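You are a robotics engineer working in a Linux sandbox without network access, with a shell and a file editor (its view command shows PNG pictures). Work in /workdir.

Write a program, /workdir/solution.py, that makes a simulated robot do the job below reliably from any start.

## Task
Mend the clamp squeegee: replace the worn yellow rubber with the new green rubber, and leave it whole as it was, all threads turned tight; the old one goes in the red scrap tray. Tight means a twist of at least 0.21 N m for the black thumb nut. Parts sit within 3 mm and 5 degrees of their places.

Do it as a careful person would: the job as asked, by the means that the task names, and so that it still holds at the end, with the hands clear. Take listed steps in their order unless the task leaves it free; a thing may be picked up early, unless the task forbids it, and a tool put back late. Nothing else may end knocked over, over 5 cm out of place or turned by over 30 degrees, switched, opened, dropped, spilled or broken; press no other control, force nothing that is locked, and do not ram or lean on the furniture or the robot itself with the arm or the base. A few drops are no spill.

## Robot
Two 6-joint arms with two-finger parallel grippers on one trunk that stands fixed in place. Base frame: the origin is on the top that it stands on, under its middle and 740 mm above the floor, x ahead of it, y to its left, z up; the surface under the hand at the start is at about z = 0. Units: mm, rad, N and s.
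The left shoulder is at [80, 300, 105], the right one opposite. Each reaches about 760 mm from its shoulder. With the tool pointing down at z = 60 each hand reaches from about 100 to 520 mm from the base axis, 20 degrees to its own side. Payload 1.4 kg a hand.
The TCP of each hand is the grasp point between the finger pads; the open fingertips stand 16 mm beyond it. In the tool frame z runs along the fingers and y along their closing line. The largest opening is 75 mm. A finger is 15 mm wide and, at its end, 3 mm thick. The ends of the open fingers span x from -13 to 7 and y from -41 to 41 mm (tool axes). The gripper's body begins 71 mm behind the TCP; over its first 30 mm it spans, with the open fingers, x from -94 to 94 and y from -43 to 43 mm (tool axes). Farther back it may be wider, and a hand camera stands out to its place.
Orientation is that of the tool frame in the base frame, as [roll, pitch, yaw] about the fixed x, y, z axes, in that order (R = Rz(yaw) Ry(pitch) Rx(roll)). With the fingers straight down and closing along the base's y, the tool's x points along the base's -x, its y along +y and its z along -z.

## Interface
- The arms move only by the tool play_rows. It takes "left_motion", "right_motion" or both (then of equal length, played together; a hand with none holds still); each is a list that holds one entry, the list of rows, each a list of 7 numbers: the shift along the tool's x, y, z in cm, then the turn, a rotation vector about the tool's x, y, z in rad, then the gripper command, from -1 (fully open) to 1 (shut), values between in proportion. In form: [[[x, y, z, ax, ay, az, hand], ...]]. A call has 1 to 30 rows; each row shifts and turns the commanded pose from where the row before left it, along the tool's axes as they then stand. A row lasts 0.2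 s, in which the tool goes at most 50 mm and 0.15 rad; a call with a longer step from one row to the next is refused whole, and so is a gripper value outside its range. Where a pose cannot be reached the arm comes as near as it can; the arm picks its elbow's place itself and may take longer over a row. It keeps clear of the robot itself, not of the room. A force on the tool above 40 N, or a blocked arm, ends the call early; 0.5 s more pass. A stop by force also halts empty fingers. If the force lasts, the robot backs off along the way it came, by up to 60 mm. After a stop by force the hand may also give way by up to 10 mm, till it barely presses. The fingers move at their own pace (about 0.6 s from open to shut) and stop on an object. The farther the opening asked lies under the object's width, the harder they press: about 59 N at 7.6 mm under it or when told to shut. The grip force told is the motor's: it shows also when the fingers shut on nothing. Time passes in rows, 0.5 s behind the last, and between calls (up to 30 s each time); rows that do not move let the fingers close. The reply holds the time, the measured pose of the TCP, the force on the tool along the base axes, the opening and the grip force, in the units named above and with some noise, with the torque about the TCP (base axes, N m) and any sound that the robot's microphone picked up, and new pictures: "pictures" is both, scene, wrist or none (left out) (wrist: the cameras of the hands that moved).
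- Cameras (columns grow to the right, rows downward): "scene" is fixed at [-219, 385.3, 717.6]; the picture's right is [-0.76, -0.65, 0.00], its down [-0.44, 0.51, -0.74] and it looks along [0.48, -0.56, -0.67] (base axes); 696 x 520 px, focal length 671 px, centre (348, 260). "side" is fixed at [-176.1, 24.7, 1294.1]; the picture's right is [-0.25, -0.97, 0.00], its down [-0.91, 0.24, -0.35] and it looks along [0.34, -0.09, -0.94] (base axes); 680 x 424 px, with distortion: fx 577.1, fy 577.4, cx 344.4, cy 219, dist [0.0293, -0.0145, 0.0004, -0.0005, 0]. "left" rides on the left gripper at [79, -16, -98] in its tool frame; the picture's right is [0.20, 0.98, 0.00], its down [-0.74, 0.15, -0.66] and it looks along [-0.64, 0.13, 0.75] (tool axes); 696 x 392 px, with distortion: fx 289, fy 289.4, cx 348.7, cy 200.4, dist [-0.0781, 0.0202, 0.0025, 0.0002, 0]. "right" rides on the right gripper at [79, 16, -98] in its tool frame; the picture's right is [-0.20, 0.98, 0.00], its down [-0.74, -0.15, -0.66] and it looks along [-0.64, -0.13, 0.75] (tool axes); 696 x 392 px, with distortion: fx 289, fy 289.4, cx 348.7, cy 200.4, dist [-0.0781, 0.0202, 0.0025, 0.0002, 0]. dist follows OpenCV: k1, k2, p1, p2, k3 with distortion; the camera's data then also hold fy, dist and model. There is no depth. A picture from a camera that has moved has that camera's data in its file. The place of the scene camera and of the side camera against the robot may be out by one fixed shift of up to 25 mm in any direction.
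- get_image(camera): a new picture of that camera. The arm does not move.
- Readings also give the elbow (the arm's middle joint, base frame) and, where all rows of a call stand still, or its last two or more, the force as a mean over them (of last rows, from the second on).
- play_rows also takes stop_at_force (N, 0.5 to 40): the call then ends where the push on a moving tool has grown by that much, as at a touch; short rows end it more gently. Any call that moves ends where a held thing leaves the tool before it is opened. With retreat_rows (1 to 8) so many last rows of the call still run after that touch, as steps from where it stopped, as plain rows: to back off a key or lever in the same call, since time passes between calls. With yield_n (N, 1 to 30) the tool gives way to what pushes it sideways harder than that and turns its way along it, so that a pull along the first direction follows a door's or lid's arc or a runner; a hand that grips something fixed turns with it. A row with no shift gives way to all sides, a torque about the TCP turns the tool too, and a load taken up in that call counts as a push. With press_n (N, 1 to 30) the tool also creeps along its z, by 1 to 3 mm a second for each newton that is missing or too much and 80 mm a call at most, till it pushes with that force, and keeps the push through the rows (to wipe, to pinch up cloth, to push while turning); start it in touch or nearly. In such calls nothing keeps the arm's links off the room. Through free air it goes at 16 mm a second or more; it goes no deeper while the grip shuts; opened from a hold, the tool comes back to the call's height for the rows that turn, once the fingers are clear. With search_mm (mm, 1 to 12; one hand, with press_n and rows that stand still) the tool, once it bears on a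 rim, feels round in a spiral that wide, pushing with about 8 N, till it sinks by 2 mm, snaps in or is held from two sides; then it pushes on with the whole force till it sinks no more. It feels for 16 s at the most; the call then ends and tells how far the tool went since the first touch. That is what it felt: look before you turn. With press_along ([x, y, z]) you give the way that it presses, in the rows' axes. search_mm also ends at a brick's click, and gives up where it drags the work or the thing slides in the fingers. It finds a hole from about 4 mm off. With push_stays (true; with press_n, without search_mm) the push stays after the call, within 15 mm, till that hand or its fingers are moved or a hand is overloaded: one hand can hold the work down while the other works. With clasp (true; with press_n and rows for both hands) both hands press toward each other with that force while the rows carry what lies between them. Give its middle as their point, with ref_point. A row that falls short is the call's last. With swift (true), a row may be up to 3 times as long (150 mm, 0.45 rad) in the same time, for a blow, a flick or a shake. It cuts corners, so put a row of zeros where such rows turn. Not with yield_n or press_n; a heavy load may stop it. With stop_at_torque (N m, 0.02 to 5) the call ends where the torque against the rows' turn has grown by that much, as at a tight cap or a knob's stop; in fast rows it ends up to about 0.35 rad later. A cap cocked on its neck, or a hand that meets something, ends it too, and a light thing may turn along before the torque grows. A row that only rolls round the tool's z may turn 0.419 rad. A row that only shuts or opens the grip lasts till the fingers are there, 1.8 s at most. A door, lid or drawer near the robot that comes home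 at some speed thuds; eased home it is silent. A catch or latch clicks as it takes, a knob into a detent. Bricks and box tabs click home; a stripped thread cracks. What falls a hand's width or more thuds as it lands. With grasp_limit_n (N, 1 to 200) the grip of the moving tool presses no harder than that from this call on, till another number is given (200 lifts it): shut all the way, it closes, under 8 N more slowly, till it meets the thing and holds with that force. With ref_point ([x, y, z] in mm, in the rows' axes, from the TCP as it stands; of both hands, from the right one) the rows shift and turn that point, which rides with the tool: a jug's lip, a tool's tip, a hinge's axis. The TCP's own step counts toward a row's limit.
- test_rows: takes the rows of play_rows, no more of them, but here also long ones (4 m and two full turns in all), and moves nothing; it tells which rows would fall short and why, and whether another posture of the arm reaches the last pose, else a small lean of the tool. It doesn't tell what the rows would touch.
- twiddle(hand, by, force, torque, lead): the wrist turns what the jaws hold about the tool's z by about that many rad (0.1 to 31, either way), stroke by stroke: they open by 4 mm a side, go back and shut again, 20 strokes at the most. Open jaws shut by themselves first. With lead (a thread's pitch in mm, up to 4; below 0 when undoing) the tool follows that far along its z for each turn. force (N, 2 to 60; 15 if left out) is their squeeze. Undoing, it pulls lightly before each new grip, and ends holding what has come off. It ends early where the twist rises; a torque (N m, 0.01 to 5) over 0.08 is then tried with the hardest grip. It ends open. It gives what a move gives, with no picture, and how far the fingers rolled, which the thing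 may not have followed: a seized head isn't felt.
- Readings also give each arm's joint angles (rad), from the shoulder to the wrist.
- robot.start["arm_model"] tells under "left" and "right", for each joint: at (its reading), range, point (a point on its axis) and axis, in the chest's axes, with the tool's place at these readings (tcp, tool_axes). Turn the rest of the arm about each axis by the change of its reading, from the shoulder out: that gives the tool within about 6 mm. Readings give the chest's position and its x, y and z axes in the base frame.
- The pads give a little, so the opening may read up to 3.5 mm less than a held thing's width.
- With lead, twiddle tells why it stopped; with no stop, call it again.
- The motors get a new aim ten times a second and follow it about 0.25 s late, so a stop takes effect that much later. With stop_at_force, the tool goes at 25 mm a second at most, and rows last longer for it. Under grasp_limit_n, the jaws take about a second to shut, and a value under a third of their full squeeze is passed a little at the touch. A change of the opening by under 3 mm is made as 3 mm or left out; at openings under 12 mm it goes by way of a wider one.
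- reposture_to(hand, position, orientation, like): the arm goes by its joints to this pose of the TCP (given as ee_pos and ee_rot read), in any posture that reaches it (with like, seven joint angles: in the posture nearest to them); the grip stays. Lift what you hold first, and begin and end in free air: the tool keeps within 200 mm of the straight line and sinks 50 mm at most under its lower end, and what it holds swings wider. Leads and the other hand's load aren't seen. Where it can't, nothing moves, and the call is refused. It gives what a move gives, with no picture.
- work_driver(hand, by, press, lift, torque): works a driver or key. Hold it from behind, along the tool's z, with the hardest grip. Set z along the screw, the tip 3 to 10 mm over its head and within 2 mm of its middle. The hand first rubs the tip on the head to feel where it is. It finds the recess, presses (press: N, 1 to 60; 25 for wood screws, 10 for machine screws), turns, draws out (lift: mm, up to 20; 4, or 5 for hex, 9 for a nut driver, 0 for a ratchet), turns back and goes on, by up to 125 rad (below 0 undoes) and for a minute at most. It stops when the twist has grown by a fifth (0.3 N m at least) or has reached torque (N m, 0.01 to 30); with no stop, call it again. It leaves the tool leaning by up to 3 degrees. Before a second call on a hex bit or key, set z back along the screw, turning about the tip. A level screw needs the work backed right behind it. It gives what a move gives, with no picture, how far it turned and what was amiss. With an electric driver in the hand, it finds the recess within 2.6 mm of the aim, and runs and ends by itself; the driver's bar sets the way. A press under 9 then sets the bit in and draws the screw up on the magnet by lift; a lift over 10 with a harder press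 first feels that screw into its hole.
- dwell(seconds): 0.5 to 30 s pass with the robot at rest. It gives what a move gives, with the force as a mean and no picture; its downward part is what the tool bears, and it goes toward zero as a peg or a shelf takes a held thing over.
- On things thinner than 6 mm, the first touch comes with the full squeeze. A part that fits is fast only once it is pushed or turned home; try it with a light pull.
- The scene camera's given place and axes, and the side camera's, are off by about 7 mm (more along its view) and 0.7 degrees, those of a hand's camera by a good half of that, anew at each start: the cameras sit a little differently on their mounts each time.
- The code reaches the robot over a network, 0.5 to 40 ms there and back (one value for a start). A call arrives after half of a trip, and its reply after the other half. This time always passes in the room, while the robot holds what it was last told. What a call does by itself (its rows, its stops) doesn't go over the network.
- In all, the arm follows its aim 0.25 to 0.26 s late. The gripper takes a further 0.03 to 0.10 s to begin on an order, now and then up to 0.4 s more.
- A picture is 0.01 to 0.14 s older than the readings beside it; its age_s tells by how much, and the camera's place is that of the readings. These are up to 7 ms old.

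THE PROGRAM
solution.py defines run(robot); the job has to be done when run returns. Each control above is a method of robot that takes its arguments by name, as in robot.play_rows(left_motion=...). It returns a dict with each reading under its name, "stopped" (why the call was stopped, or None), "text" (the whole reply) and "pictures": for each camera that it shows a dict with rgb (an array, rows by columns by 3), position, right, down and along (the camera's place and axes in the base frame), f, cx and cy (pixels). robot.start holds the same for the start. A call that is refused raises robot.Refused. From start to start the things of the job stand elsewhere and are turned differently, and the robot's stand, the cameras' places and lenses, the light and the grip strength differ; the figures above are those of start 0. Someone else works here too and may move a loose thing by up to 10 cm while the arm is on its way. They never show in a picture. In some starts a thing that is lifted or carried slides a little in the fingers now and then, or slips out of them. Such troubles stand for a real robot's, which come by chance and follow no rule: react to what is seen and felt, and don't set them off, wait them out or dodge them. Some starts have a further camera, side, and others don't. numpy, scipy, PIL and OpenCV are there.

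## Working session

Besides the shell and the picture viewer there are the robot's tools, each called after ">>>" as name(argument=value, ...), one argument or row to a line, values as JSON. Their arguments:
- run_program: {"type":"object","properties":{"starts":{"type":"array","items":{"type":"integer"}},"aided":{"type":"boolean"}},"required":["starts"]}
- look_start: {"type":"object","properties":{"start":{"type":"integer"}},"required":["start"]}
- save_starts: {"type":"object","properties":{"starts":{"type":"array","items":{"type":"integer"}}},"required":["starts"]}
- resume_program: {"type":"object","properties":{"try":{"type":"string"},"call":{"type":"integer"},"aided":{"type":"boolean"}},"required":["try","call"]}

Start 0 reads:
time_s: 0.0
left_ee_pos: [395.6, 295.5, 117.2]
left_ee_rot: [-3.137, -0.021, 3.141]
left_ft_force: [0.2, 0.0, -0.6]
left_moment: [-0.05, -0.02, -0.01]
left_grip_width: 74.9
left_grasp_force: 0.1
left_joint angles: [0.01, 0.442, 0.0, 1.318, 1.403, 1.566, 0.01]
left_elbow: [193.0, 298.9, 343.9]
right_ee_pos: [397.0, -295.6, 120.0]
right_ee_rot: [3.136, -0.032, 3.141]
right_ft_force: [-0.5, -0.4, 0.2]
right_moment: [0.02, 0.01, -0.04]
right_grip_width: 74.9
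right_grasp_force: 0.0
right_joint angles: [0.009, 0.457, 0.0, 1.285, 1.429, 1.566, 0.009]
right_elbow: [196.9, -299.1, 342.0]
chest position: [0.0, -0.0, 105.0]
chest axes: [[1.0, 0.0, 0.0], [0.0, 1.0, 0.0], [0.0, 0.0, 1.0]]
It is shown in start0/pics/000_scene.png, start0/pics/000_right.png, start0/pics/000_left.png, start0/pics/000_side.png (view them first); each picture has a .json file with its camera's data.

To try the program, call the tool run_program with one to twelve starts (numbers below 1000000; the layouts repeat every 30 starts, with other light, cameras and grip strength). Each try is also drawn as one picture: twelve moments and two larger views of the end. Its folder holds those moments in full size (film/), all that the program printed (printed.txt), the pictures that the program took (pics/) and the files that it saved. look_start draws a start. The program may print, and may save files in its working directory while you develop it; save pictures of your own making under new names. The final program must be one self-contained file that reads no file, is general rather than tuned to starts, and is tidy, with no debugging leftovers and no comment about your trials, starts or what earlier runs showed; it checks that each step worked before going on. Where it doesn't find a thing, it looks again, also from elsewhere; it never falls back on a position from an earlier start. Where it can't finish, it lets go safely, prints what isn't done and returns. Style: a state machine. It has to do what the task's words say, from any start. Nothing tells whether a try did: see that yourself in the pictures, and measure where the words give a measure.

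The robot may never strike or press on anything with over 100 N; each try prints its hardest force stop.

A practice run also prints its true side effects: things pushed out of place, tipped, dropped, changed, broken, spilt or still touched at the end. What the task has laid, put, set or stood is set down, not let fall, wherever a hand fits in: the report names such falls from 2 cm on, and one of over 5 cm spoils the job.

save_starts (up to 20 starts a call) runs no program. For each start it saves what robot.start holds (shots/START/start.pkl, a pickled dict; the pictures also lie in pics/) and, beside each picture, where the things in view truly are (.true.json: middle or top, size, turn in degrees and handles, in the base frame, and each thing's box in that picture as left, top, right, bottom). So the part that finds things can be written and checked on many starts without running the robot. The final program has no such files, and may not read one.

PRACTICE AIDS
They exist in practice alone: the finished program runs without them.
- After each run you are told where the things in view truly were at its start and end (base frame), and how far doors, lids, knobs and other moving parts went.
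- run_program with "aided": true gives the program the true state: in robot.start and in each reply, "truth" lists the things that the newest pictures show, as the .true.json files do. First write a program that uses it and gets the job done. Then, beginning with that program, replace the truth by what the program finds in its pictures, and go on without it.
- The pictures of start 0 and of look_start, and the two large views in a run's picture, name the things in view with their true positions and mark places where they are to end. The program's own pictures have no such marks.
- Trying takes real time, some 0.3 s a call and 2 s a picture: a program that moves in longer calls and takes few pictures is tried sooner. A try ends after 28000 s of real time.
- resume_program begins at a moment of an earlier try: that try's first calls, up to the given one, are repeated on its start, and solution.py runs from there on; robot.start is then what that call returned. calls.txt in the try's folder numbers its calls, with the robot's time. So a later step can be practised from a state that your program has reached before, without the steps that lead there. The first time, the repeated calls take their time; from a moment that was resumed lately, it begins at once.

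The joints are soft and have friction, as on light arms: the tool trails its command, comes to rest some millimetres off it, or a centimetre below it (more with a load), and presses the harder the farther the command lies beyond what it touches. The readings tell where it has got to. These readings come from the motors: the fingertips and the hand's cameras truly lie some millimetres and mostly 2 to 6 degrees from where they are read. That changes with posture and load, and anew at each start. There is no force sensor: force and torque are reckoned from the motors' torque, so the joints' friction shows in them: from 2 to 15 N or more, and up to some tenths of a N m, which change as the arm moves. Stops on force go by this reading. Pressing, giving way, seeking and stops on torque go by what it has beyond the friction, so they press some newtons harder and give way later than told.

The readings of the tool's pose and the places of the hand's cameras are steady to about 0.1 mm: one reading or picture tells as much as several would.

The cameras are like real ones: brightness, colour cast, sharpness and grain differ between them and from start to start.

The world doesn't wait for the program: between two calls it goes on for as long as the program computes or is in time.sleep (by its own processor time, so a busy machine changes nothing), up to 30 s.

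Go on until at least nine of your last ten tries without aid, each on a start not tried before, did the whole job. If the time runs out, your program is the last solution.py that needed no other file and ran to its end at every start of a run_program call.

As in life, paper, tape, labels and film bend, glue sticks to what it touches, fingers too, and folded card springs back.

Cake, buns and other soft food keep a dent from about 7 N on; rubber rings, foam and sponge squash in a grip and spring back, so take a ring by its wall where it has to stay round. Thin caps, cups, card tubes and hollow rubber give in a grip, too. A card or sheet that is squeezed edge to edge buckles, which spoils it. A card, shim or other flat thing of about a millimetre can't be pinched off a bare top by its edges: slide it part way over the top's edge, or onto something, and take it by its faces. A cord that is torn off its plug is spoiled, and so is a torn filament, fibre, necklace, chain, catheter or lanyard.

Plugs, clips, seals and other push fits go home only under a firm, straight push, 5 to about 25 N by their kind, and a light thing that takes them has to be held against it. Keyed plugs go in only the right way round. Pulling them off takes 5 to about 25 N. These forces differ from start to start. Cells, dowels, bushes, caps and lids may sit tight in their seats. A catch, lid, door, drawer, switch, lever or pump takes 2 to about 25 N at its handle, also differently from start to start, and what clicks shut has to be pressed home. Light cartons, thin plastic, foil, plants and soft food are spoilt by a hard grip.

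```bash
cd /workdir && ls -laR . | head -50 && for f in start0/pics/*.json; do echo $f; cat $f; echo; done
```

```text
.:
total 16
drwxr-xr-x  4 agent agent 4096 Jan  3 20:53 .
drwxr-xr-x 22 root  root  4096 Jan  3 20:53 ..
drwxr-xr-x  2 agent agent 4096 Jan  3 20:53 pics
drwxr-xr-x  3 agent agent 4096 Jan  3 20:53 start0

./pics:
total 8
drwxr-xr-x 2 agent agent 4096 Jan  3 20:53 .
drwxr-xr-x 4 agent agent 4096 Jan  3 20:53 ..

./start0:
total 12
drwxr-xr-x 3 agent agent 4096 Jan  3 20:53 .
drwxr-xr-x 4 agent agent 4096 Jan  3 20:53 ..
drwxr-xr-x 2 agent agent 4096 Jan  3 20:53 pics

./start0/pics:
total 1640
drwxr-xr-x 2 agent agent   4096 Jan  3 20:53 .
drwxr-xr-x 3 agent agent   4096 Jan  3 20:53 ..
-rw-r--r-- 1 agent agent    272 Jan  1  1970 000_left.json
-rw-r--r-- 1 agent agent 295956 Jan  1  1970 000_left.png
-rw-r--r-- 1 agent agent    275 Jan  1  1970 000_right.json
-rw-r--r-- 1 agent agent 318452 Jan  1  1970 000_right.png
-rw-r--r-- 1 agent agent    192 Jan  1  1970 000_scene.json
-rw-r--r-- 1 agent agent 611527 Jan  1  1970 000_scene.png
-rw-r--r-- 1 agent agent    276 Jan  1  1970 000_side.json
-rw-r--r-- 1 agent agent 418971 Jan  1  1970 000_side.png
start0/pics/000_left.json
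{"position": [319.9, 279.9, 219.1], "right": [-0.2033, 0.9791, 0.0004], "down": [0.7522, 0.156, 0.6402], "along": [0.6268, 0.1304, -0.7682], "f": 289.0, "cx": 348.7, "cy": 200.4, "fy": 289.4, "dist": [-0.0781, 0.0202, 0.0025, 0.0002, 0], "model": "radial", "age_s": 0.043}
start0/pics/000_right.json
{"position": [321.9, -279.9, 220.0], "right": [0.2026, 0.9793, -0.0002], "down": [0.7584, -0.1569, 0.6327], "along": [0.6195, -0.1283, -0.7745], "f": 289.0, "cx": 348.7, "cy": 200.4, "fy": 289.4, "dist": [-0.0781, 0.0202, 0.0025, 0.0002, 0], "model": "radial", "age_s": 0.05}
start0/pics/000_scene.json
{"position": [-219.0, 385.3, 717.6], "right": [-0.7568, -0.6537, 0.0], "down": [-0.4397, 0.509, -0.74], "along": [0.4837, -0.56, -0.6726], "f": 670.9, "cx": 348.0, "cy": 260.0, "age_s": 0.111}
start0/pics/000_side.json
{"position": [-176.1, 24.7, 1294.1], "right": [-0.2525, -0.9676, 0.0], "down": [-0.9073, 0.2367, -0.3474], "along": [0.3362, -0.0877, -0.9377], "f": 577.1, "cx": 344.4, "cy": 219.0, "fy": 577.4, "dist": [0.0293, -0.0145, 0.0004, -0.0005, 0], "model": "radial", "age_s": 0.087}
```

View /workdir/start0/pics/000_scene.png

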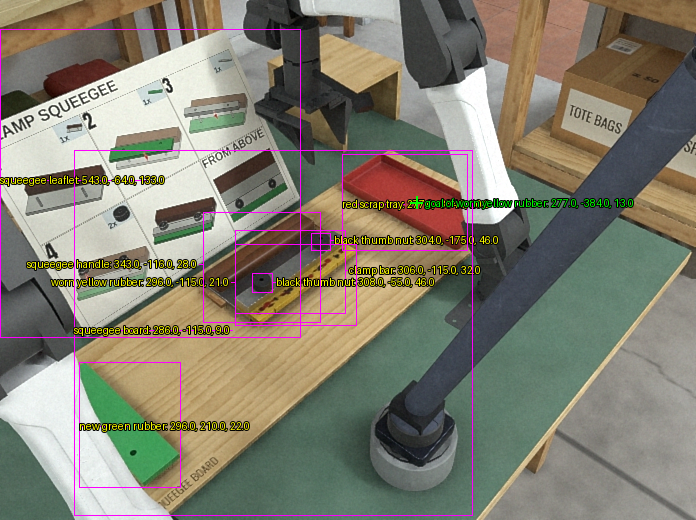

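View /workdir/start0/pics/000_right.png

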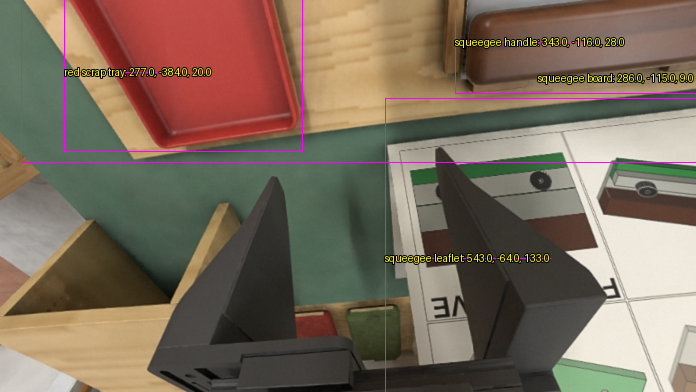

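View /workdir/start0/pics/000_left.png

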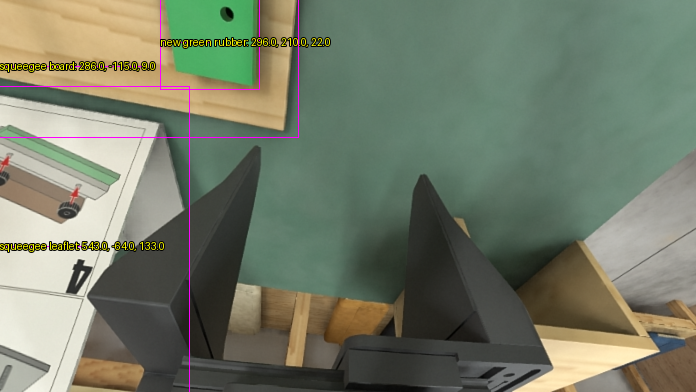

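View /workdir/start0/pics/000_side.png

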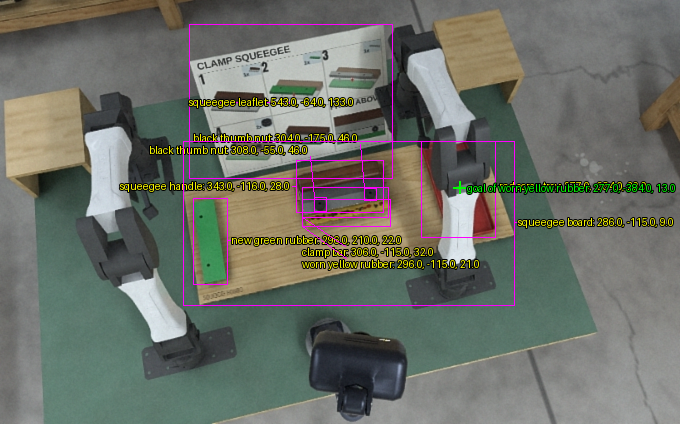

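>>> save_starts(
  starts=[0,1,2,3,4,5,6,7,8,9,10,11,12,13,14,15,16,17,18,19],
)

```text
shots/0: start.pkl, pics/000_scene.true.json, pics/000_right.true.json, pics/000_left.true.json, pics/000_side.true.json
shots/1: start.pkl, pics/000_scene.true.json, pics/000_right.true.json, pics/000_left.true.json, pics/000_side.true.json
shots/2: start.pkl, pics/000_scene.true.json, pics/000_right.true.json, pics/000_left.true.json, pics/000_side.true.json
shots/3: start.pkl, pics/000_scene.true.json, pics/000_right.true.json, pics/000_left.true.json, pics/000_side.true.json
shots/4: start.pkl, pics/000_scene.true.json, pics/000_right.true.json, pics/000_left.true.json, pics/000_side.true.json
shots/5: start.pkl, pics/000_scene.true.json, pics/000_right.true.json, pics/000_left.true.json, pics/000_side.true.json
shots/6: start.pkl, pics/000_scene.true.json, pics/000_right.true.json, pics/000_left.true.json, pics/000_side.true.json
shots/7: start.pkl, pics/000_scene.true.json, pics/000_right.true.json, pics/000_left.true.json, pics/000_side.true.json
shots/8: start.pkl, pics/000_scene.true.json, pics/000_right.true.json, pics/000_left.true.json, pics/000_side.true.json
shots/9: start.pkl, pics/000_scene.true.json, pics/000_right.true.json, pics/000_left.true.json, pics/000_side.true.json
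shots/10: start.pkl, pics/000_scene.true.json, pics/000_right.true.json, pics/000_left.true.json, pics/000_side.true.json
shots/11: start.pkl, pics/000_scene.true.json, pics/000_right.true.json, pics/000_left.true.json, pics/000_side.true.json
shots/12: start.pkl, pics/000_scene.true.json, pics/000_right.true.json, pics/000_left.true.json, pics/000_side.true.json
shots/13: start.pkl, pics/000_scene.true.json, pics/000_right.true.json, pics/000_left.true.json, pics/000_side.true.json
shots/14: start.pkl, pics/000_scene.true.json, pics/000_right.true.json, pics/000_left.true.json, pics/000_side.true.json
shots/15: start.pkl, pics/000_scene.true.json, pics/000_right.true.json, pics/000_left.true.json, pics/000_side.true.json
shots/16: start.pkl, pics/000_scene.true.json, pics/000_right.true.json, pics/000_left.true.json, pics/000_side.true.json
shots/17: start.pkl, pics/000_scene.true.json, pics/000_right.true.json, pics/000_left.true.json, pics/000_side.true.json
shots/18: start.pkl, pics/000_scene.true.json, pics/000_right.true.json, pics/000_left.true.json, pics/000_side.true.json
shots/19: start.pkl, pics/000_scene.true.json, pics/000_right.true.json, pics/000_left.true.json, pics/000_side.true.json
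```

```bash
cd /workdir && ls -R shots | head -40; nproc; free -g; python3 -c "import cv2, scipy, numpy, sys; print(cv2.__version__, scipy.__version__, numpy.__version__, sys.version)"; pip list 2>/dev/null | head -60
```

```text
shots:
0
1
10
11
12
13
14
15
16
17
18
19
2
3
4
5
6
7
8
9

shots/0:
pics
start.pkl

shots/0/pics:
000_left.json
000_left.png
000_left.true.json
000_right.json
000_right.png
000_right.true.json
000_scene.json
000_scene.png
000_scene.true.json
000_side.json
000_side.png
000_side.true.json

2
               total        used        free      shared  buff/cache   available
Mem:               3           0           3           0           0           3
Swap:              0           0           0
4.12.0 1.16.1 2.3.5 3.13.15 (main, Aug  5 2026, 12:25:43) [GCC 15.3.0]
```

```bash
cd /workdir && cat shots/0/pics/000_scene.true.json; echo; python3 -c "
import pickle
s=pickle.load(open('shots/0/start.pkl','rb'))
for k,v in s.items():
    if k!='pictures': print(k, v)
for k,v in s['pictures'].items():
    print(k,{a:(b if a!='rgb' else b.shape) for a,b in v.items()})
"
python3 - <<'E'
import json
for i in range(20):
    d={}
    for c in ['scene','side','left','right']:
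        t=json.load(open(f'/workdir/shots/{i}/pics/000_{c}.true.json'))
        print(i,c,type(t), len(t)) if i==0 else None
E
```

```text
{"time_s": 0.0, "things": [{"name": "new green rubber", "centre": [296.0, 210.0, 22.0], "size": [200.0, 50.0, 9.0], "yaw": -2.0, "tilt": 0, "foot_top_z": [17.0, 26.0], "box": [79, 362, 180, 487]}, {"name": "clamp bar", "centre": [306.0, -115.0, 32.0], "size": [200.0, 28.0, 12.0], "yaw": -92.0, "tilt": 0, "foot_top_z": [26.0, 38.0], "box": [235, 230, 345, 313]}, {"name": "black thumb nut", "centre": [308.0, -55.0, 46.0], "size": [28.0, 28.0, 16.0], "yaw": -92.0, "tilt": 0, "foot_top_z": [38.0, 54.0], "box": [252, 273, 272, 292]}, {"name": "black thumb nut", "centre": [304.0, -175.0, 46.0], "size": [28.0, 28.0, 16.0], "yaw": -92.0, "tilt": 0, "foot_top_z": [38.0, 54.0], "box": [311, 233, 330, 250]}, {"name": "worn yellow rubber", "centre": [296.0, -115.0, 21.0], "size": [200.0, 50.0, 9.0], "yaw": -92.0, "tilt": 0, "foot_top_z": [17.0, 26.0], "box": [235, 244, 356, 325]}, {"name": "red scrap tray", "top": [277.0, -384.0, 13.0], "size": [240.0, 100.0], "yaw": -2.0}, {"name": "red scrap tray", "centre": [277.0, -384.0, 20.0], "size": [250.0, 110.0, 22.0], "yaw": -2.0, "tilt": 0, "foot_top_z": [9.0, 31.0], "box": [342, 154, 467, 250]}, {"name": "squeegee handle", "centre": [343.0, -116.0, 28.0], "size": [200.0, 105.0, 37.0], "yaw": -92.0, "tilt": 0, "foot_top_z": [9.0, 46.0], "box": [203, 212, 320, 322]}, {"name": "squeegee board", "centre": [286.0, -115.0, 9.0], "size": [740.0, 280.0, 17.0], "yaw": -92.0, "tilt": 0, "foot_top_z": [0.0, 17.0], "box": [74, 150, 472, 515]}, {"name": "squeegee leaflet", "centre": [543.0, -64.0, 133.0], "size": [420.0, 193.0, 265.0], "yaw": -91.0, "tilt": 0, "foot_top_z": [0.0, 265.0], "box": [0, 29, 300, 337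]}]}
stopped None
text time_s: 0.0
left_ee_pos: [395.6, 295.5, 117.2]
left_ee_rot: [-3.137, -0.021, 3.141]
left_ft_force: [0.2, 0.0, -0.6]
left_moment: [-0.05, -0.02, -0.01]
left_grip_width: 74.9
left_grasp_force: 0.1
left_joint angles: [0.01, 0.442, 0.0, 1.318, 1.403, 1.566, 0.01]
left_elbow: [193.0, 298.9, 343.9]
right_ee_pos: [397.0, -295.6, 120.0]
right_ee_rot: [3.136, -0.032, 3.141]
right_ft_force: [-0.5, -0.4, 0.2]
right_moment: [0.02, 0.01, -0.04]
right_grip_width: 74.9
right_grasp_force: 0.0
right_joint angles: [0.009, 0.457, 0.0, 1.285, 1.429, 1.566, 0.009]
right_elbow: [196.9, -299.1, 342.0]
chest position: [0.0, -0.0, 105.0]
chest axes: [[1.0, 0.0, 0.0], [0.0, 1.0, 0.0], [0.0, 0.0, 1.0]]
time_s 0.0
left_ee_pos [395.6, 295.5, 117.2]
left_ee_rot [-3.137, -0.021, 3.141]
left_ft_force [0.2, 0.0, -0.6]
left_moment [-0.05, -0.02, -0.01]
left_grip_width 74.9
left_grasp_force 0.1
left_joint angles [0.01, 0.442, 0.0, 1.318, 1.403, 1.566, 0.01]
left_elbow [193.0, 298.9, 343.9]
right_ee_pos [397.0, -295.6, 120.0]
right_ee_rot [3.136, -0.032, 3.141]
right_ft_force [-0.5, -0.4, 0.2]
right_moment [0.02, 0.01, -0.04]
right_grip_width 74.9
right_grasp_force 0.0
right_joint angles [0.009, 0.457, 0.0, 1.285, 1.429, 1.566, 0.009]
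right_elbow [196.9, -299.1, 342.0]
chest position [0.0, -0.0, 105.0]
chest axes [[1.0, 0.0, 0.0], [0.0, 1.0, 0.0], [0.0, 0.0, 1.0]]
arm_model {'left': {'at': [0.00977, 0.44157, 0.00017, 1.31842, 1.40272, 1.56573, 0.00977], 'range': [[-2.58309, 3.01942], [-1.53589, 2.05949], [0.0, 0.0], [0.03491, 3.05433], [-1.53589, 1.53589], [0.03491, 3.10669], [-2.05949, 2.05949]], 'point': [[60.0, 300.0, -40.9], [80.0, 299.8, 0.0], [80.0, 299.8, 0.0], [192.8, 298.7, 238.7], [444.7, 296.2, 251.6], [482.6, 295.8, 176.8], [442.4, 296.1, 142.3]], 'axis': [[0.0, 0.0, -1.0], [0.0098, 1.0, 0.0], [0.0, 0.0, 0.0], [0.0098, 1.0, 0.0], [0.0098, 1.0, 0.0], [0.9997, -0.0098, -0.0211], [0.0212, 0.0049, 0.9998]], 'slides': [False, False, False, False, False, False, False], 'tcp': [395.6, 295.4, 12.3], 'tool_axes': [[-0.9998, 0.0001, 0.0212], [0.0, 1.0, -0.0049], [-0.0212, -0.0049, -0.9998]]}, 'right': {'at': [0.00925, 0.45797, 0.0, 1.28491, 1.42925, 1.56486, 0.00942], 'range': [[-2.58309, 3.01942], [-1.53589, 2.05949], [0.0, 0.0], [0.03491, 3.05433], [-1.53589, 1.53589], [0.03491, 3.10669], [-2.05949, 2.05949]], 'point': [[60.0, -300.0, -40.9], [80.0, -299.8, 0.0], [80.0, -299.8, 0.0], [196.7, -298.7, 236.8], [448.3, -296.4, 254.0], [485.6, -296.1, 178.9], [445.0, -296.2, 144.8]], 'axis': [[0.0, 0.0, 1.0], [-0.0093, 1.0, 0.0], [0.0, 0.0, 0.0], [-0.0093, 1.0, 0.0], [-0.0093, 1.0, 0.0], [-0.9995, -0.0093, 0.0305], [-0.0306, 0.0057, -0.9995]], 'slides': [False, False, False, False, False, False, False], 'tcp': [397.0, -295.5, 15.2], 'tool_axes': [[-0.9995, 0.0002, 0.0306], [0.0003, 1.0, 0.0057], [-0.0306, 0.0057, -0.9995]]}}
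scene {'position': array([-219. ,  385.3,  717.6]), 'right': array([-0.7568, -0.6537,  0.    ]), 'down': array([-0.4397,  0.509 , -0.74  ]), 'along': array([ 0.4837, -0.56  , -0.6726]), 'f': 670.9, 'cx': 348.0, 'cy': 260.0, 'age_s': 0.111, 'rgb': (520, 696, 3)}
right {'position': array([ 321.9, -279.9,  220. ]), 'right': array([ 2.026e-01,  9.793e-01, -2.000e-04]), 'down': array([ 0.7584, -0.1569,  0.6327]), 'along': array([ 0.6195, -0.1283, -0.7745]), 'f': 289.0, 'cx': 348.7, 'cy': 200.4, 'fy': 289.4, 'dist': array([-0.0781,  0.0202,  0.0025,  0.0002,  0.    ]), 'model': 'radial', 'age_s': 0.05, 'rgb': (392, 696, 3)}
left {'position': array([319.9, 279.9, 219.1]), 'right': array([-2.033e-01,  9.791e-01,  4.000e-04]), 'down': array([0.7522, 0.156 , 0.6402]), 'along': array([ 0.6268,  0.1304, -0.7682]), 'f': 289.0, 'cx': 348.7, 'cy': 200.4, 'fy': 289.4, 'dist': array([-0.0781,  0.0202,  0.0025,  0.0002,  0.    ]), 'model': 'radial', 'age_s': 0.043, 'rgb': (392, 696, 3)}
side {'position': array([-176.1,   24.7, 1294.1]), 'right': array([-0.2525, -0.9676,  0.    ]), 'down': array([-0.9073,  0.2367, -0.3474]), 'along': array([ 0.3362, -0.0877, -0.9377]), 'f': 577.1, 'cx': 344.4, 'cy': 219.0, 'fy': 577.4, 'dist': array([ 0.0293, -0.0145,  0.0004, -0.0005,  0.    ]), 'model': 'radial', 'age_s': 0.087, 'rgb': (424, 680, 3)}
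0 scene <class 'dict'> 2
0 side <class 'dict'> 2
0 left <class 'dict'> 2
0 right <class 'dict'> 2
```

View /workdir/shots/0/pics/000_scene.png

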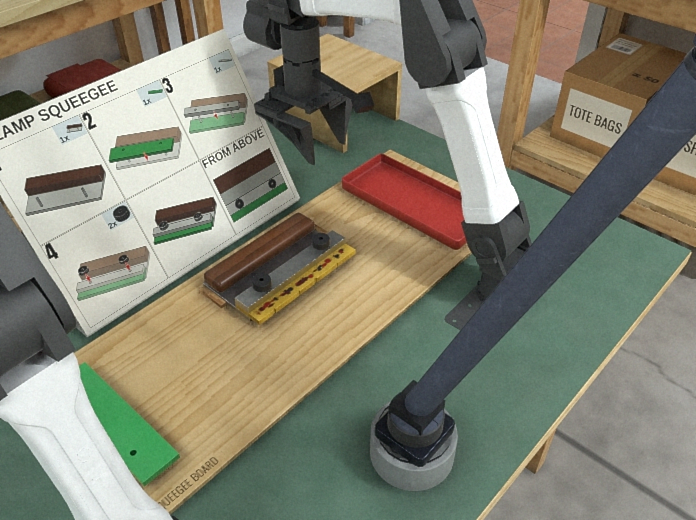

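```bash
cd /workdir && python3 - <<'E'
import json,pickle
for i in range(20):
    d=[]
    for c in ['scene','side','left','right']:
        try: t=json.load(open(f'/workdir/shots/{i}/pics/000_{c}.true.json'))
        except: continue
        for x in t['things']:
            y={k:v for k,v in x.items() if k!='box'}
            if y not in d: d.append(y)
    s=pickle.load(open(f'shots/{i}/start.pkl','rb'))
    print('==',i,list(s['pictures']), s['left_ee_pos'], s['right_ee_pos'], s['chest position'], s['pictures']['scene']['position'])
    for y in sorted(d,key=lambda y:y['name']):
        if 'centre' in y: print('   ',y['name'],y['centre'],y['size'],y['yaw'],y['foot_top_z'])
E
```

```text
== 0 ['scene', 'right', 'left', 'side'] [395.6, 295.5, 117.2] [397.0, -295.6, 120.0] [0.0, -0.0, 105.0] [-219.   385.3  717.6]
    black thumb nut [308.0, -55.0, 46.0] [28.0, 28.0, 16.0] -92.0 [38.0, 54.0]
    black thumb nut [304.0, -175.0, 46.0] [28.0, 28.0, 16.0] -92.0 [38.0, 54.0]
    clamp bar [306.0, -115.0, 32.0] [200.0, 28.0, 12.0] -92.0 [26.0, 38.0]
    new green rubber [296.0, 210.0, 22.0] [200.0, 50.0, 9.0] -2.0 [17.0, 26.0]
    red scrap tray [277.0, -384.0, 20.0] [250.0, 110.0, 22.0] -2.0 [9.0, 31.0]
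    squeegee board [286.0, -115.0, 9.0] [740.0, 280.0, 17.0] -92.0 [0.0, 17.0]
    squeegee handle [343.0, -116.0, 28.0] [200.0, 105.0, 37.0] -92.0 [9.0, 46.0]
    squeegee leaflet [543.0, -64.0, 133.0] [420.0, 193.0, 265.0] -91.0 [0.0, 265.0]
    worn yellow rubber [296.0, -115.0, 21.0] [200.0, 50.0, 9.0] -92.0 [17.0, 26.0]
== 1 ['scene', 'right', 'left', 'side'] [397.0, 295.9, 115.1] [397.1, -295.9, 120.1] [0.1, -0.1, 104.9] [ 979.  -318.  1127.2]
    black thumb nut [305.0, -96.0, 46.0] [28.0, 28.0, 16.0] -95.0 [38.0, 54.0]
    black thumb nut [294.0, -215.0, 46.0] [28.0, 28.0, 16.0] -95.0 [38.0, 54.0]
    clamp bar [299.0, -156.0, 32.0] [200.0, 28.0, 12.0] -95.0 [26.0, 38.0]
    new green rubber [308.0, 170.0, 22.0] [200.0, 50.0, 9.0] -5.0 [17.0, 26.0]
    red scrap tray [255.0, -423.0, 20.0] [250.0, 110.0, 22.0] -5.0 [9.0, 31.0]
    squeegee board [279.0, -154.0, 9.0] [740.0, 280.0, 17.0] -95.0 [0.0, 17.0]
    squeegee handle [337.0, -159.0, 28.0] [200.0, 105.0, 37.0] -95.0 [9.0, 46.0]
    squeegee leaflet [562.0, -199.0, 133.0] [420.0, 193.0, 265.0] -97.0 [0.0, 265.0]
    worn yellow rubber [289.0, -155.0, 21.0] [200.0, 50.0, 9.0] -95.0 [17.0, 26.0]
== 2 ['scene', 'right', 'left', 'side'] [396.1, 295.5, 115.1] [396.8, -296.0, 120.2] [0.0, -0.0, 104.9] [-189.1  391.5  751.3]
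    black thumb nut [306.0, -118.0, 46.0] [28.0, 28.0, 16.0] -95.0 [38.0, 54.0]
    black thumb nut [295.0, -238.0, 46.0] [28.0, 28.0, 16.0] -95.0 [38.0, 54.0]
    clamp bar [301.0, -178.0, 32.0] [200.0, 28.0, 12.0] -95.0 [26.0, 38.0]
    new green rubber [310.0, 148.0, 22.0] [200.0, 50.0, 9.0] -5.0 [17.0, 26.0]
    red scrap tray [256.0, -445.0, 20.0] [250.0, 110.0, 22.0] -5.0 [9.0, 31.0]
    squeegee board [281.0, -176.0, 9.0] [740.0, 280.0, 17.0] -95.0 [0.0, 17.0]
    squeegee handle [338.0, -181.0, 28.0] [200.0, 105.0, 37.0] -95.0 [9.0, 46.0]
    squeegee leaflet [558.0, -199.0, 133.0] [420.0, 193.0, 265.0] -92.0 [0.0, 265.0]
    worn yellow rubber [291.0, -177.0, 21.0] [200.0, 50.0, 9.0] -95.0 [17.0, 26.0]
== 3 ['scene', 'right', 'left', 'side'] [397.9, 296.0, 113.7] [396.6, -295.2, 120.1] [0.1, 0.0, 104.9] [-138.7  312.1  788.3]
    black thumb nut [336.0, -47.0, 46.0] [28.0, 28.0, 16.0] -85.0 [38.0, 54.0]
    black thumb nut [348.0, -166.0, 46.0] [28.0, 28.0, 16.0] -85.0 [38.0, 54.0]
    clamp bar [342.0, -107.0, 32.0] [200.0, 28.0, 12.0] -85.0 [26.0, 38.0]
    new green rubber [291.0, 215.0, 22.0] [200.0, 50.0, 9.0] 5.0 [17.0, 26.0]
    red scrap tray [348.0, -377.0, 20.0] [250.0, 110.0, 22.0] 5.0 [9.0, 31.0]
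    squeegee board [322.0, -109.0, 9.0] [740.0, 280.0, 17.0] -85.0 [0.0, 17.0]
    squeegee handle [380.0, -103.0, 28.0] [200.0, 105.0, 37.0] -85.0 [9.0, 46.0]
    squeegee leaflet [604.0, -110.0, 133.0] [420.0, 193.0, 265.0] -85.0 [0.0, 265.0]
    worn yellow rubber [332.0, -108.0, 21.0] [200.0, 50.0, 9.0] -85.0 [17.0, 26.0]
== 4 ['scene', 'right', 'left', 'side'] [397.7, 295.5, 117.6] [396.9, -296.1, 120.0] [-0.1, 0.1, 105.1] [-38.8 325.5 862.3]
    black thumb nut [345.0, -113.0, 46.0] [28.0, 28.0, 16.0] -90.0 [38.0, 54.0]
    black thumb nut [344.0, -233.0, 46.0] [28.0, 28.0, 16.0] -90.0 [38.0, 54.0]
    clamp bar [345.0, -173.0, 32.0] [200.0, 28.0, 12.0] -90.0 [26.0, 38.0]
    new green rubber [326.0, 153.0, 22.0] [200.0, 50.0, 9.0] 0.0 [17.0, 26.0]
    red scrap tray [324.0, -442.0, 20.0] [250.0, 110.0, 22.0] 0.0 [9.0, 31.0]
    squeegee board [325.0, -172.0, 9.0] [740.0, 280.0, 17.0] -90.0 [0.0, 17.0]
    squeegee handle [382.0, -173.0, 28.0] [200.0, 105.0, 37.0] -90.0 [9.0, 46.0]
    squeegee leaflet [599.0, -234.0, 133.0] [420.0, 193.0, 265.0] -88.0 [0.0, 265.0]
    worn yellow rubber [335.0, -173.0, 21.0] [200.0, 50.0, 9.0] -90.0 [17.0, 26.0]
== 5 ['scene', 'right', 'left', 'side'] [395.9, 295.5, 115.0] [397.0, -295.9, 120.0] [-0.0, 0.1, 105.0] [-38.8 300.4 888.1]
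    black thumb nut [310.0, -107.0, 46.0] [28.0, 28.0, 16.0] -87.0 [38.0, 54.0]
    black thumb nut [315.0, -227.0, 46.0] [28.0, 28.0, 16.0] -87.0 [38.0, 54.0]
    clamp bar [312.0, -167.0, 32.0] [200.0, 28.0, 12.0] -87.0 [26.0, 38.0]
    new green rubber [277.0, 157.0, 22.0] [200.0, 50.0, 9.0] 3.0 [17.0, 26.0]
    red scrap tray [305.0, -437.0, 20.0] [250.0, 110.0, 22.0] 3.0 [9.0, 31.0]
    squeegee board [292.0, -168.0, 9.0] [740.0, 280.0, 17.0] -87.0 [0.0, 17.0]
    squeegee handle [350.0, -165.0, 28.0] [200.0, 105.0, 37.0] -87.0 [9.0, 46.0]
    squeegee leaflet [554.0, -144.0, 133.0] [420.0, 193.0, 265.0] -87.0 [0.0, 265.0]
    worn yellow rubber [302.0, -167.0, 21.0] [200.0, 50.0, 9.0] -87.0 [17.0, 26.0]
== 6 ['scene', 'right', 'left', 'side'] [395.4, 295.5, 114.6] [396.9, -295.3, 120.1] [0.2, -0.0, 105.1] [461.8 806.1 983.7]
    black thumb nut [318.0, -118.0, 46.0] [28.0, 28.0, 16.0] -97.0 [38.0, 54.0]
    black thumb nut [304.0, -237.0, 46.0] [28.0, 28.0, 16.0] -97.0 [38.0, 54.0]
    clamp bar [311.0, -177.0, 32.0] [200.0, 28.0, 12.0] -97.0 [26.0, 38.0]
    new green rubber [329.0, 148.0, 22.0] [200.0, 50.0, 9.0] -7.0 [17.0, 26.0]
    red scrap tray [259.0, -443.0, 20.0] [250.0, 110.0, 22.0] -7.0 [9.0, 31.0]
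    squeegee board [291.0, -175.0, 9.0] [740.0, 280.0, 17.0] -97.0 [0.0, 17.0]
    squeegee handle [348.0, -182.0, 28.0] [200.0, 105.0, 37.0] -97.0 [9.0, 46.0]
    squeegee leaflet [557.0, -212.0, 133.0] [420.0, 193.0, 265.0] -93.0 [0.0, 265.0]
    worn yellow rubber [301.0, -176.0, 21.0] [200.0, 50.0, 9.0] -97.0 [17.0, 26.0]
== 7 ['scene', 'right', 'left', 'side'] [395.9, 295.4, 114.5] [397.6, -295.2, 120.0] [-0.2, 0.1, 105.1] [-103.5  861.   857.4]
    black thumb nut [302.0, -140.0, 46.0] [28.0, 28.0, 16.0] -96.0 [38.0, 54.0]
    black thumb nut [289.0, -260.0, 46.0] [28.0, 28.0, 16.0] -96.0 [38.0, 54.0]
    clamp bar [296.0, -200.0, 32.0] [200.0, 28.0, 12.0] -96.0 [26.0, 38.0]
    new green rubber [310.0, 125.0, 22.0] [200.0, 50.0, 9.0] -6.0 [17.0, 26.0]
    red scrap tray [248.0, -467.0, 20.0] [250.0, 110.0, 22.0] -6.0 [9.0, 31.0]
    squeegee board [276.0, -198.0, 9.0] [740.0, 280.0, 17.0] -96.0 [0.0, 17.0]
    squeegee handle [333.0, -204.0, 28.0] [200.0, 105.0, 37.0] -96.0 [9.0, 46.0]
    squeegee leaflet [549.0, -228.0, 133.0] [420.0, 193.0, 265.0] -94.0 [0.0, 265.0]
    worn yellow rubber [286.0, -199.0, 21.0] [200.0, 50.0, 9.0] -96.0 [17.0, 26.0]
== 8 ['scene', 'right', 'left', 'side'] [397.0, 295.1, 115.0] [397.3, -295.3, 120.2] [-0.1, -0.2, 104.9] [ -2.  313.3 867.4]
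    black thumb nut [361.0, -75.0, 46.0] [28.0, 28.0, 16.0] -88.0 [38.0, 54.0]
    black thumb nut [365.0, -195.0, 46.0] [28.0, 28.0, 16.0] -88.0 [38.0, 54.0]
    clamp bar [363.0, -135.0, 32.0] [200.0, 28.0, 12.0] -88.0 [26.0, 38.0]
    new green rubber [331.0, 189.0, 22.0] [200.0, 50.0, 9.0] 2.0 [17.0, 26.0]
    red scrap tray [353.0, -405.0, 20.0] [250.0, 110.0, 22.0] 2.0 [9.0, 31.0]
    squeegee board [343.0, -135.0, 9.0] [740.0, 280.0, 17.0] -88.0 [0.0, 17.0]
    squeegee handle [401.0, -133.0, 28.0] [200.0, 105.0, 37.0] -88.0 [9.0, 46.0]
    squeegee leaflet [608.0, -150.0, 133.0] [420.0, 193.0, 265.0] -85.0 [0.0, 265.0]
    worn yellow rubber [353.0, -135.0, 21.0] [200.0, 50.0, 9.0] -88.0 [17.0, 26.0]
== 9 ['scene', 'right', 'left', 'side'] [396.9, 295.9, 115.3] [396.8, -296.0, 120.4] [-0.0, -0.2, 105.0] [-112.3  287.2  829.5]
    black thumb nut [330.0, -54.0, 46.0] [28.0, 28.0, 16.0] -86.0 [38.0, 54.0]
    black thumb nut [338.0, -174.0, 46.0] [28.0, 28.0, 16.0] -86.0 [38.0, 54.0]
    clamp bar [334.0, -114.0, 32.0] [200.0, 28.0, 12.0] -86.0 [26.0, 38.0]
    new green rubber [291.0, 209.0, 22.0] [200.0, 50.0, 9.0] 4.0 [17.0, 26.0]
    red scrap tray [333.0, -385.0, 20.0] [250.0, 110.0, 22.0] 4.0 [9.0, 31.0]
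    squeegee board [314.0, -116.0, 9.0] [740.0, 280.0, 17.0] -86.0 [0.0, 17.0]
    squeegee handle [371.0, -111.0, 28.0] [200.0, 105.0, 37.0] -86.0 [9.0, 46.0]
    squeegee leaflet [578.0, -2.0, 133.0] [420.0, 193.0, 265.0] -90.0 [0.0, 265.0]
    worn yellow rubber [324.0, -115.0, 21.0] [200.0, 50.0, 9.0] -86.0 [17.0, 26.0]
== 10 ['scene', 'right', 'left', 'side'] [396.2, 296.0, 115.0] [397.2, -296.1, 120.1] [-0.1, 0.2, 104.7] [-149.5  393.7  743.3]
    black thumb nut [301.0, -40.0, 46.0] [28.0, 28.0, 16.0] -85.0 [38.0, 54.0]
    black thumb nut [310.0, -160.0, 46.0] [28.0, 28.0, 16.0] -85.0 [38.0, 54.0]
    clamp bar [305.0, -100.0, 32.0] [200.0, 28.0, 12.0] -85.0 [26.0, 38.0]
    new green rubber [260.0, 222.0, 22.0] [200.0, 50.0, 9.0] 5.0 [17.0, 26.0]
    red scrap tray [307.0, -371.0, 20.0] [250.0, 110.0, 22.0] 5.0 [9.0, 31.0]
    squeegee board [285.0, -102.0, 9.0] [740.0, 280.0, 17.0] -85.0 [0.0, 17.0]
    squeegee handle [343.0, -97.0, 28.0] [200.0, 105.0, 37.0] -85.0 [9.0, 46.0]
    squeegee leaflet [556.0, -84.0, 133.0] [420.0, 193.0, 265.0] -88.0 [0.0, 265.0]
    worn yellow rubber [295.0, -101.0, 21.0] [200.0, 50.0, 9.0] -85.0 [17.0, 26.0]
== 11 ['scene', 'right', 'left', 'side'] [398.0, 295.4, 104.4] [397.9, -295.5, 119.8] [-0.2, 0.0, 104.9] [-297.7  716.2  812. ]
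    black thumb nut [359.0, -16.0, 46.0] [28.0, 28.0, 16.0] -84.0 [38.0, 54.0]
    black thumb nut [372.0, -136.0, 46.0] [28.0, 28.0, 16.0] -84.0 [38.0, 54.0]
    clamp bar [366.0, -76.0, 32.0] [200.0, 28.0, 12.0] -84.0 [26.0, 38.0]
    new green rubber [311.0, 245.0, 22.0] [200.0, 50.0, 9.0] 6.0 [17.0, 26.0]
    red scrap tray [374.0, -347.0, 20.0] [250.0, 110.0, 22.0] 6.0 [9.0, 31.0]
    squeegee board [346.0, -78.0, 9.0] [740.0, 280.0, 17.0] -84.0 [0.0, 17.0]
    squeegee handle [403.0, -72.0, 28.0] [200.0, 105.0, 37.0] -84.0 [9.0, 46.0]
    squeegee leaflet [616.0, -77.0, 133.0] [420.0, 193.0, 265.0] -87.0 [0.0, 265.0]
    worn yellow rubber [356.0, -77.0, 21.0] [200.0, 50.0, 9.0] -84.0 [17.0, 26.0]
== 12 ['scene', 'right', 'left', 'side'] [396.7, 295.6, 119.1] [396.9, -295.5, 124.3] [-0.0, 0.0, 105.1] [-134.8  280.1  822.8]
    black thumb nut [308.0, -41.0, 46.0] [28.0, 28.0, 16.0] -84.0 [38.0, 54.0]
    black thumb nut [320.0, -161.0, 46.0] [28.0, 28.0, 16.0] -84.0 [38.0, 54.0]
    clamp bar [314.0, -101.0, 32.0] [200.0, 28.0, 12.0] -84.0 [26.0, 38.0]
    new green rubber [262.0, 221.0, 22.0] [200.0, 50.0, 9.0] 6.0 [17.0, 26.0]
    red scrap tray [320.0, -372.0, 20.0] [250.0, 110.0, 22.0] 6.0 [9.0, 31.0]
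    squeegee board [294.0, -103.0, 9.0] [740.0, 280.0, 17.0] -84.0 [0.0, 17.0]
    squeegee handle [351.0, -97.0, 28.0] [200.0, 105.0, 37.0] -84.0 [9.0, 46.0]
    squeegee leaflet [576.0, -57.0, 133.0] [420.0, 193.0, 265.0] -85.0 [0.0, 265.0]
    worn yellow rubber [304.0, -102.0, 21.0] [200.0, 50.0, 9.0] -84.0 [17.0, 26.0]
== 13 ['scene', 'right', 'left', 'side'] [397.2, 294.8, 115.5] [396.1, -295.8, 121.4] [0.1, -0.1, 105.0] [-667.2  905.6 1012.2]
    black thumb nut [331.0, -65.0, 46.0] [28.0, 28.0, 16.0] -93.0 [38.0, 54.0]
    black thumb nut [325.0, -185.0, 46.0] [28.0, 28.0, 16.0] -93.0 [38.0, 54.0]
    clamp bar [328.0, -125.0, 32.0] [200.0, 28.0, 12.0] -93.0 [26.0, 38.0]
    new green rubber [323.0, 200.0, 22.0] [200.0, 50.0, 9.0] -3.0 [17.0, 26.0]
    red scrap tray [295.0, -394.0, 20.0] [250.0, 110.0, 22.0] -3.0 [9.0, 31.0]
    squeegee board [308.0, -124.0, 9.0] [740.0, 280.0, 17.0] -93.0 [0.0, 17.0]
    squeegee handle [365.0, -127.0, 28.0] [200.0, 105.0, 37.0] -93.0 [9.0, 46.0]
    squeegee leaflet [585.0, -182.0, 133.0] [420.0, 193.0, 265.0] -89.0 [0.0, 265.0]
    worn yellow rubber [318.0, -125.0, 21.0] [200.0, 50.0, 9.0] -93.0 [17.0, 26.0]
== 14 ['scene', 'right', 'left', 'side'] [398.0, 295.5, 116.9] [397.4, -295.4, 120.1] [0.0, -0.0, 105.0] [-217.7  687.1  946.5]
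    black thumb nut [336.0, -43.0, 46.0] [28.0, 28.0, 16.0] -88.0 [38.0, 54.0]
    black thumb nut [340.0, -163.0, 46.0] [28.0, 28.0, 16.0] -88.0 [38.0, 54.0]
    clamp bar [338.0, -103.0, 32.0] [200.0, 28.0, 12.0] -88.0 [26.0, 38.0]
    new green rubber [307.0, 221.0, 22.0] [200.0, 50.0, 9.0] 2.0 [17.0, 26.0]
    red scrap tray [328.0, -374.0, 20.0] [250.0, 110.0, 22.0] 2.0 [9.0, 31.0]
    squeegee board [318.0, -104.0, 9.0] [740.0, 280.0, 17.0] -88.0 [0.0, 17.0]
    squeegee handle [376.0, -102.0, 28.0] [200.0, 105.0, 37.0] -88.0 [9.0, 46.0]
    squeegee leaflet [587.0, -125.0, 133.0] [420.0, 193.0, 265.0] -88.0 [0.0, 265.0]
    worn yellow rubber [328.0, -104.0, 21.0] [200.0, 50.0, 9.0] -88.0 [17.0, 26.0]
== 15 ['scene', 'right', 'left', 'side'] [396.0, 295.2, 114.8] [397.6, -296.3, 119.8] [-0.0, 0.2, 105.2] [ 26.  362.4 842. ]
    black thumb nut [343.0, -40.0, 46.0] [28.0, 28.0, 16.0] -85.0 [38.0, 54.0]
    black thumb nut [353.0, -160.0, 46.0] [28.0, 28.0, 16.0] -85.0 [38.0, 54.0]
    clamp bar [348.0, -100.0, 32.0] [200.0, 28.0, 12.0] -85.0 [26.0, 38.0]
    new green rubber [302.0, 222.0, 22.0] [200.0, 50.0, 9.0] 5.0 [17.0, 26.0]
    red scrap tray [351.0, -371.0, 20.0] [250.0, 110.0, 22.0] 5.0 [9.0, 31.0]
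    squeegee board [328.0, -102.0, 9.0] [740.0, 280.0, 17.0] -85.0 [0.0, 17.0]
    squeegee handle [386.0, -97.0, 28.0] [200.0, 105.0, 37.0] -85.0 [9.0, 46.0]
    squeegee leaflet [599.0, -101.0, 133.0] [420.0, 193.0, 265.0] -90.0 [0.0, 265.0]
    worn yellow rubber [338.0, -101.0, 21.0] [200.0, 50.0, 9.0] -85.0 [17.0, 26.0]
== 16 ['scene', 'right', 'left', 'side'] [397.0, 296.0, 114.3] [398.0, -295.7, 119.4] [-0.0, -0.0, 104.9] [-25.3 357.2 819.6]
    black thumb nut [355.0, -30.0, 46.0] [28.0, 28.0, 16.0] -87.0 [38.0, 54.0]
    black thumb nut [361.0, -150.0, 46.0] [28.0, 28.0, 16.0] -87.0 [38.0, 54.0]
    clamp bar [358.0, -90.0, 32.0] [200.0, 28.0, 12.0] -87.0 [26.0, 38.0]
    new green rubber [324.0, 234.0, 22.0] [200.0, 50.0, 9.0] 3.0 [17.0, 26.0]
    red scrap tray [350.0, -361.0, 20.0] [250.0, 110.0, 22.0] 3.0 [9.0, 31.0]
    squeegee board [338.0, -91.0, 9.0] [740.0, 280.0, 17.0] -87.0 [0.0, 17.0]
    squeegee handle [395.0, -89.0, 28.0] [200.0, 105.0, 37.0] -87.0 [9.0, 46.0]
    squeegee leaflet [606.0, -103.0, 133.0] [420.0, 193.0, 265.0] -91.0 [0.0, 265.0]
    worn yellow rubber [348.0, -91.0, 21.0] [200.0, 50.0, 9.0] -87.0 [17.0, 26.0]
== 17 ['scene', 'right', 'left', 'side'] [396.0, 295.1, 115.0] [397.2, -295.8, 120.0] [-0.2, 0.1, 105.0] [-239.  -475.5  749.5]
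    black thumb nut [301.0, -67.0, 46.0] [28.0, 28.0, 16.0] -92.0 [38.0, 54.0]
    black thumb nut [296.0, -187.0, 46.0] [28.0, 28.0, 16.0] -92.0 [38.0, 54.0]
    clamp bar [298.0, -127.0, 32.0] [200.0, 28.0, 12.0] -92.0 [26.0, 38.0]
    new green rubber [292.0, 199.0, 22.0] [200.0, 50.0, 9.0] -2.0 [17.0, 26.0]
    red scrap tray [267.0, -396.0, 20.0] [250.0, 110.0, 22.0] -2.0 [9.0, 31.0]
    squeegee board [278.0, -126.0, 9.0] [740.0, 280.0, 17.0] -92.0 [0.0, 17.0]
    squeegee handle [336.0, -128.0, 28.0] [200.0, 105.0, 37.0] -92.0 [9.0, 46.0]
    squeegee leaflet [545.0, -116.0, 133.0] [420.0, 193.0, 265.0] -94.0 [0.0, 265.0]
    worn yellow rubber [288.0, -126.0, 21.0] [200.0, 50.0, 9.0] -92.0 [17.0, 26.0]
== 18 ['scene', 'right', 'left', 'side'] [396.9, 294.7, 114.6] [397.3, -295.9, 120.0] [-0.1, 0.1, 105.0] [-220.2  406.2  681. ]
    black thumb nut [315.0, -69.0, 46.0] [28.0, 28.0, 16.0] -90.0 [38.0, 54.0]
    black thumb nut [315.0, -189.0, 46.0] [28.0, 28.0, 16.0] -90.0 [38.0, 54.0]
    clamp bar [315.0, -129.0, 32.0] [200.0, 28.0, 12.0] -90.0 [26.0, 38.0]
    new green rubber [295.0, 196.0, 22.0] [200.0, 50.0, 9.0] 0.0 [17.0, 26.0]
    red scrap tray [296.0, -399.0, 20.0] [250.0, 110.0, 22.0] 0.0 [9.0, 31.0]
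    squeegee board [295.0, -129.0, 9.0] [740.0, 280.0, 17.0] -90.0 [0.0, 17.0]
    squeegee handle [353.0, -129.0, 28.0] [200.0, 105.0, 37.0] -90.0 [9.0, 46.0]
    squeegee leaflet [571.0, -79.0, 133.0] [420.0, 193.0, 265.0] -92.0 [0.0, 265.0]
    worn yellow rubber [305.0, -129.0, 21.0] [200.0, 50.0, 9.0] -90.0 [17.0, 26.0]
== 19 ['scene', 'right', 'left', 'side'] [399.1, 295.7, 120.0] [397.3, -295.6, 120.1] [-0.1, -0.1, 105.0] [444.7 528.6 753.9]
    black thumb nut [325.0, -63.0, 46.0] [28.0, 28.0, 16.0] -94.0 [38.0, 54.0]
    black thumb nut [318.0, -183.0, 46.0] [28.0, 28.0, 16.0] -94.0 [38.0, 54.0]
    clamp bar [322.0, -123.0, 32.0] [200.0, 28.0, 12.0] -94.0 [26.0, 38.0]
    new green rubber [322.0, 203.0, 22.0] [200.0, 50.0, 9.0] -4.0 [17.0, 26.0]
    red scrap tray [285.0, -391.0, 20.0] [250.0, 110.0, 22.0] -4.0 [9.0, 31.0]
    squeegee board [302.0, -121.0, 9.0] [740.0, 280.0, 17.0] -94.0 [0.0, 17.0]
    squeegee handle [359.0, -125.0, 28.0] [200.0, 105.0, 37.0] -94.0 [9.0, 46.0]
    squeegee leaflet [574.0, -160.0, 133.0] [420.0, 193.0, 265.0] -95.0 [0.0, 265.0]
    worn yellow rubber [312.0, -122.0, 21.0] [200.0, 50.0, 9.0] -94.0 [17.0, 26.0]
```

```bash
cd /workdir && mkdir -p tmp && python3 - <<'E'
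from PIL import Image
for k in range(2):
    W=Image.new('RGB',(696*3,520*3))
    for j in range(9):
        W.paste(Image.open(f'shots/{k*9+j+1}/pics/000_scene.png'),(696*(j%3),520*(j//3)))
    W.save(f'tmp/sc{k}.png')
E
```

```text
(no output)
```

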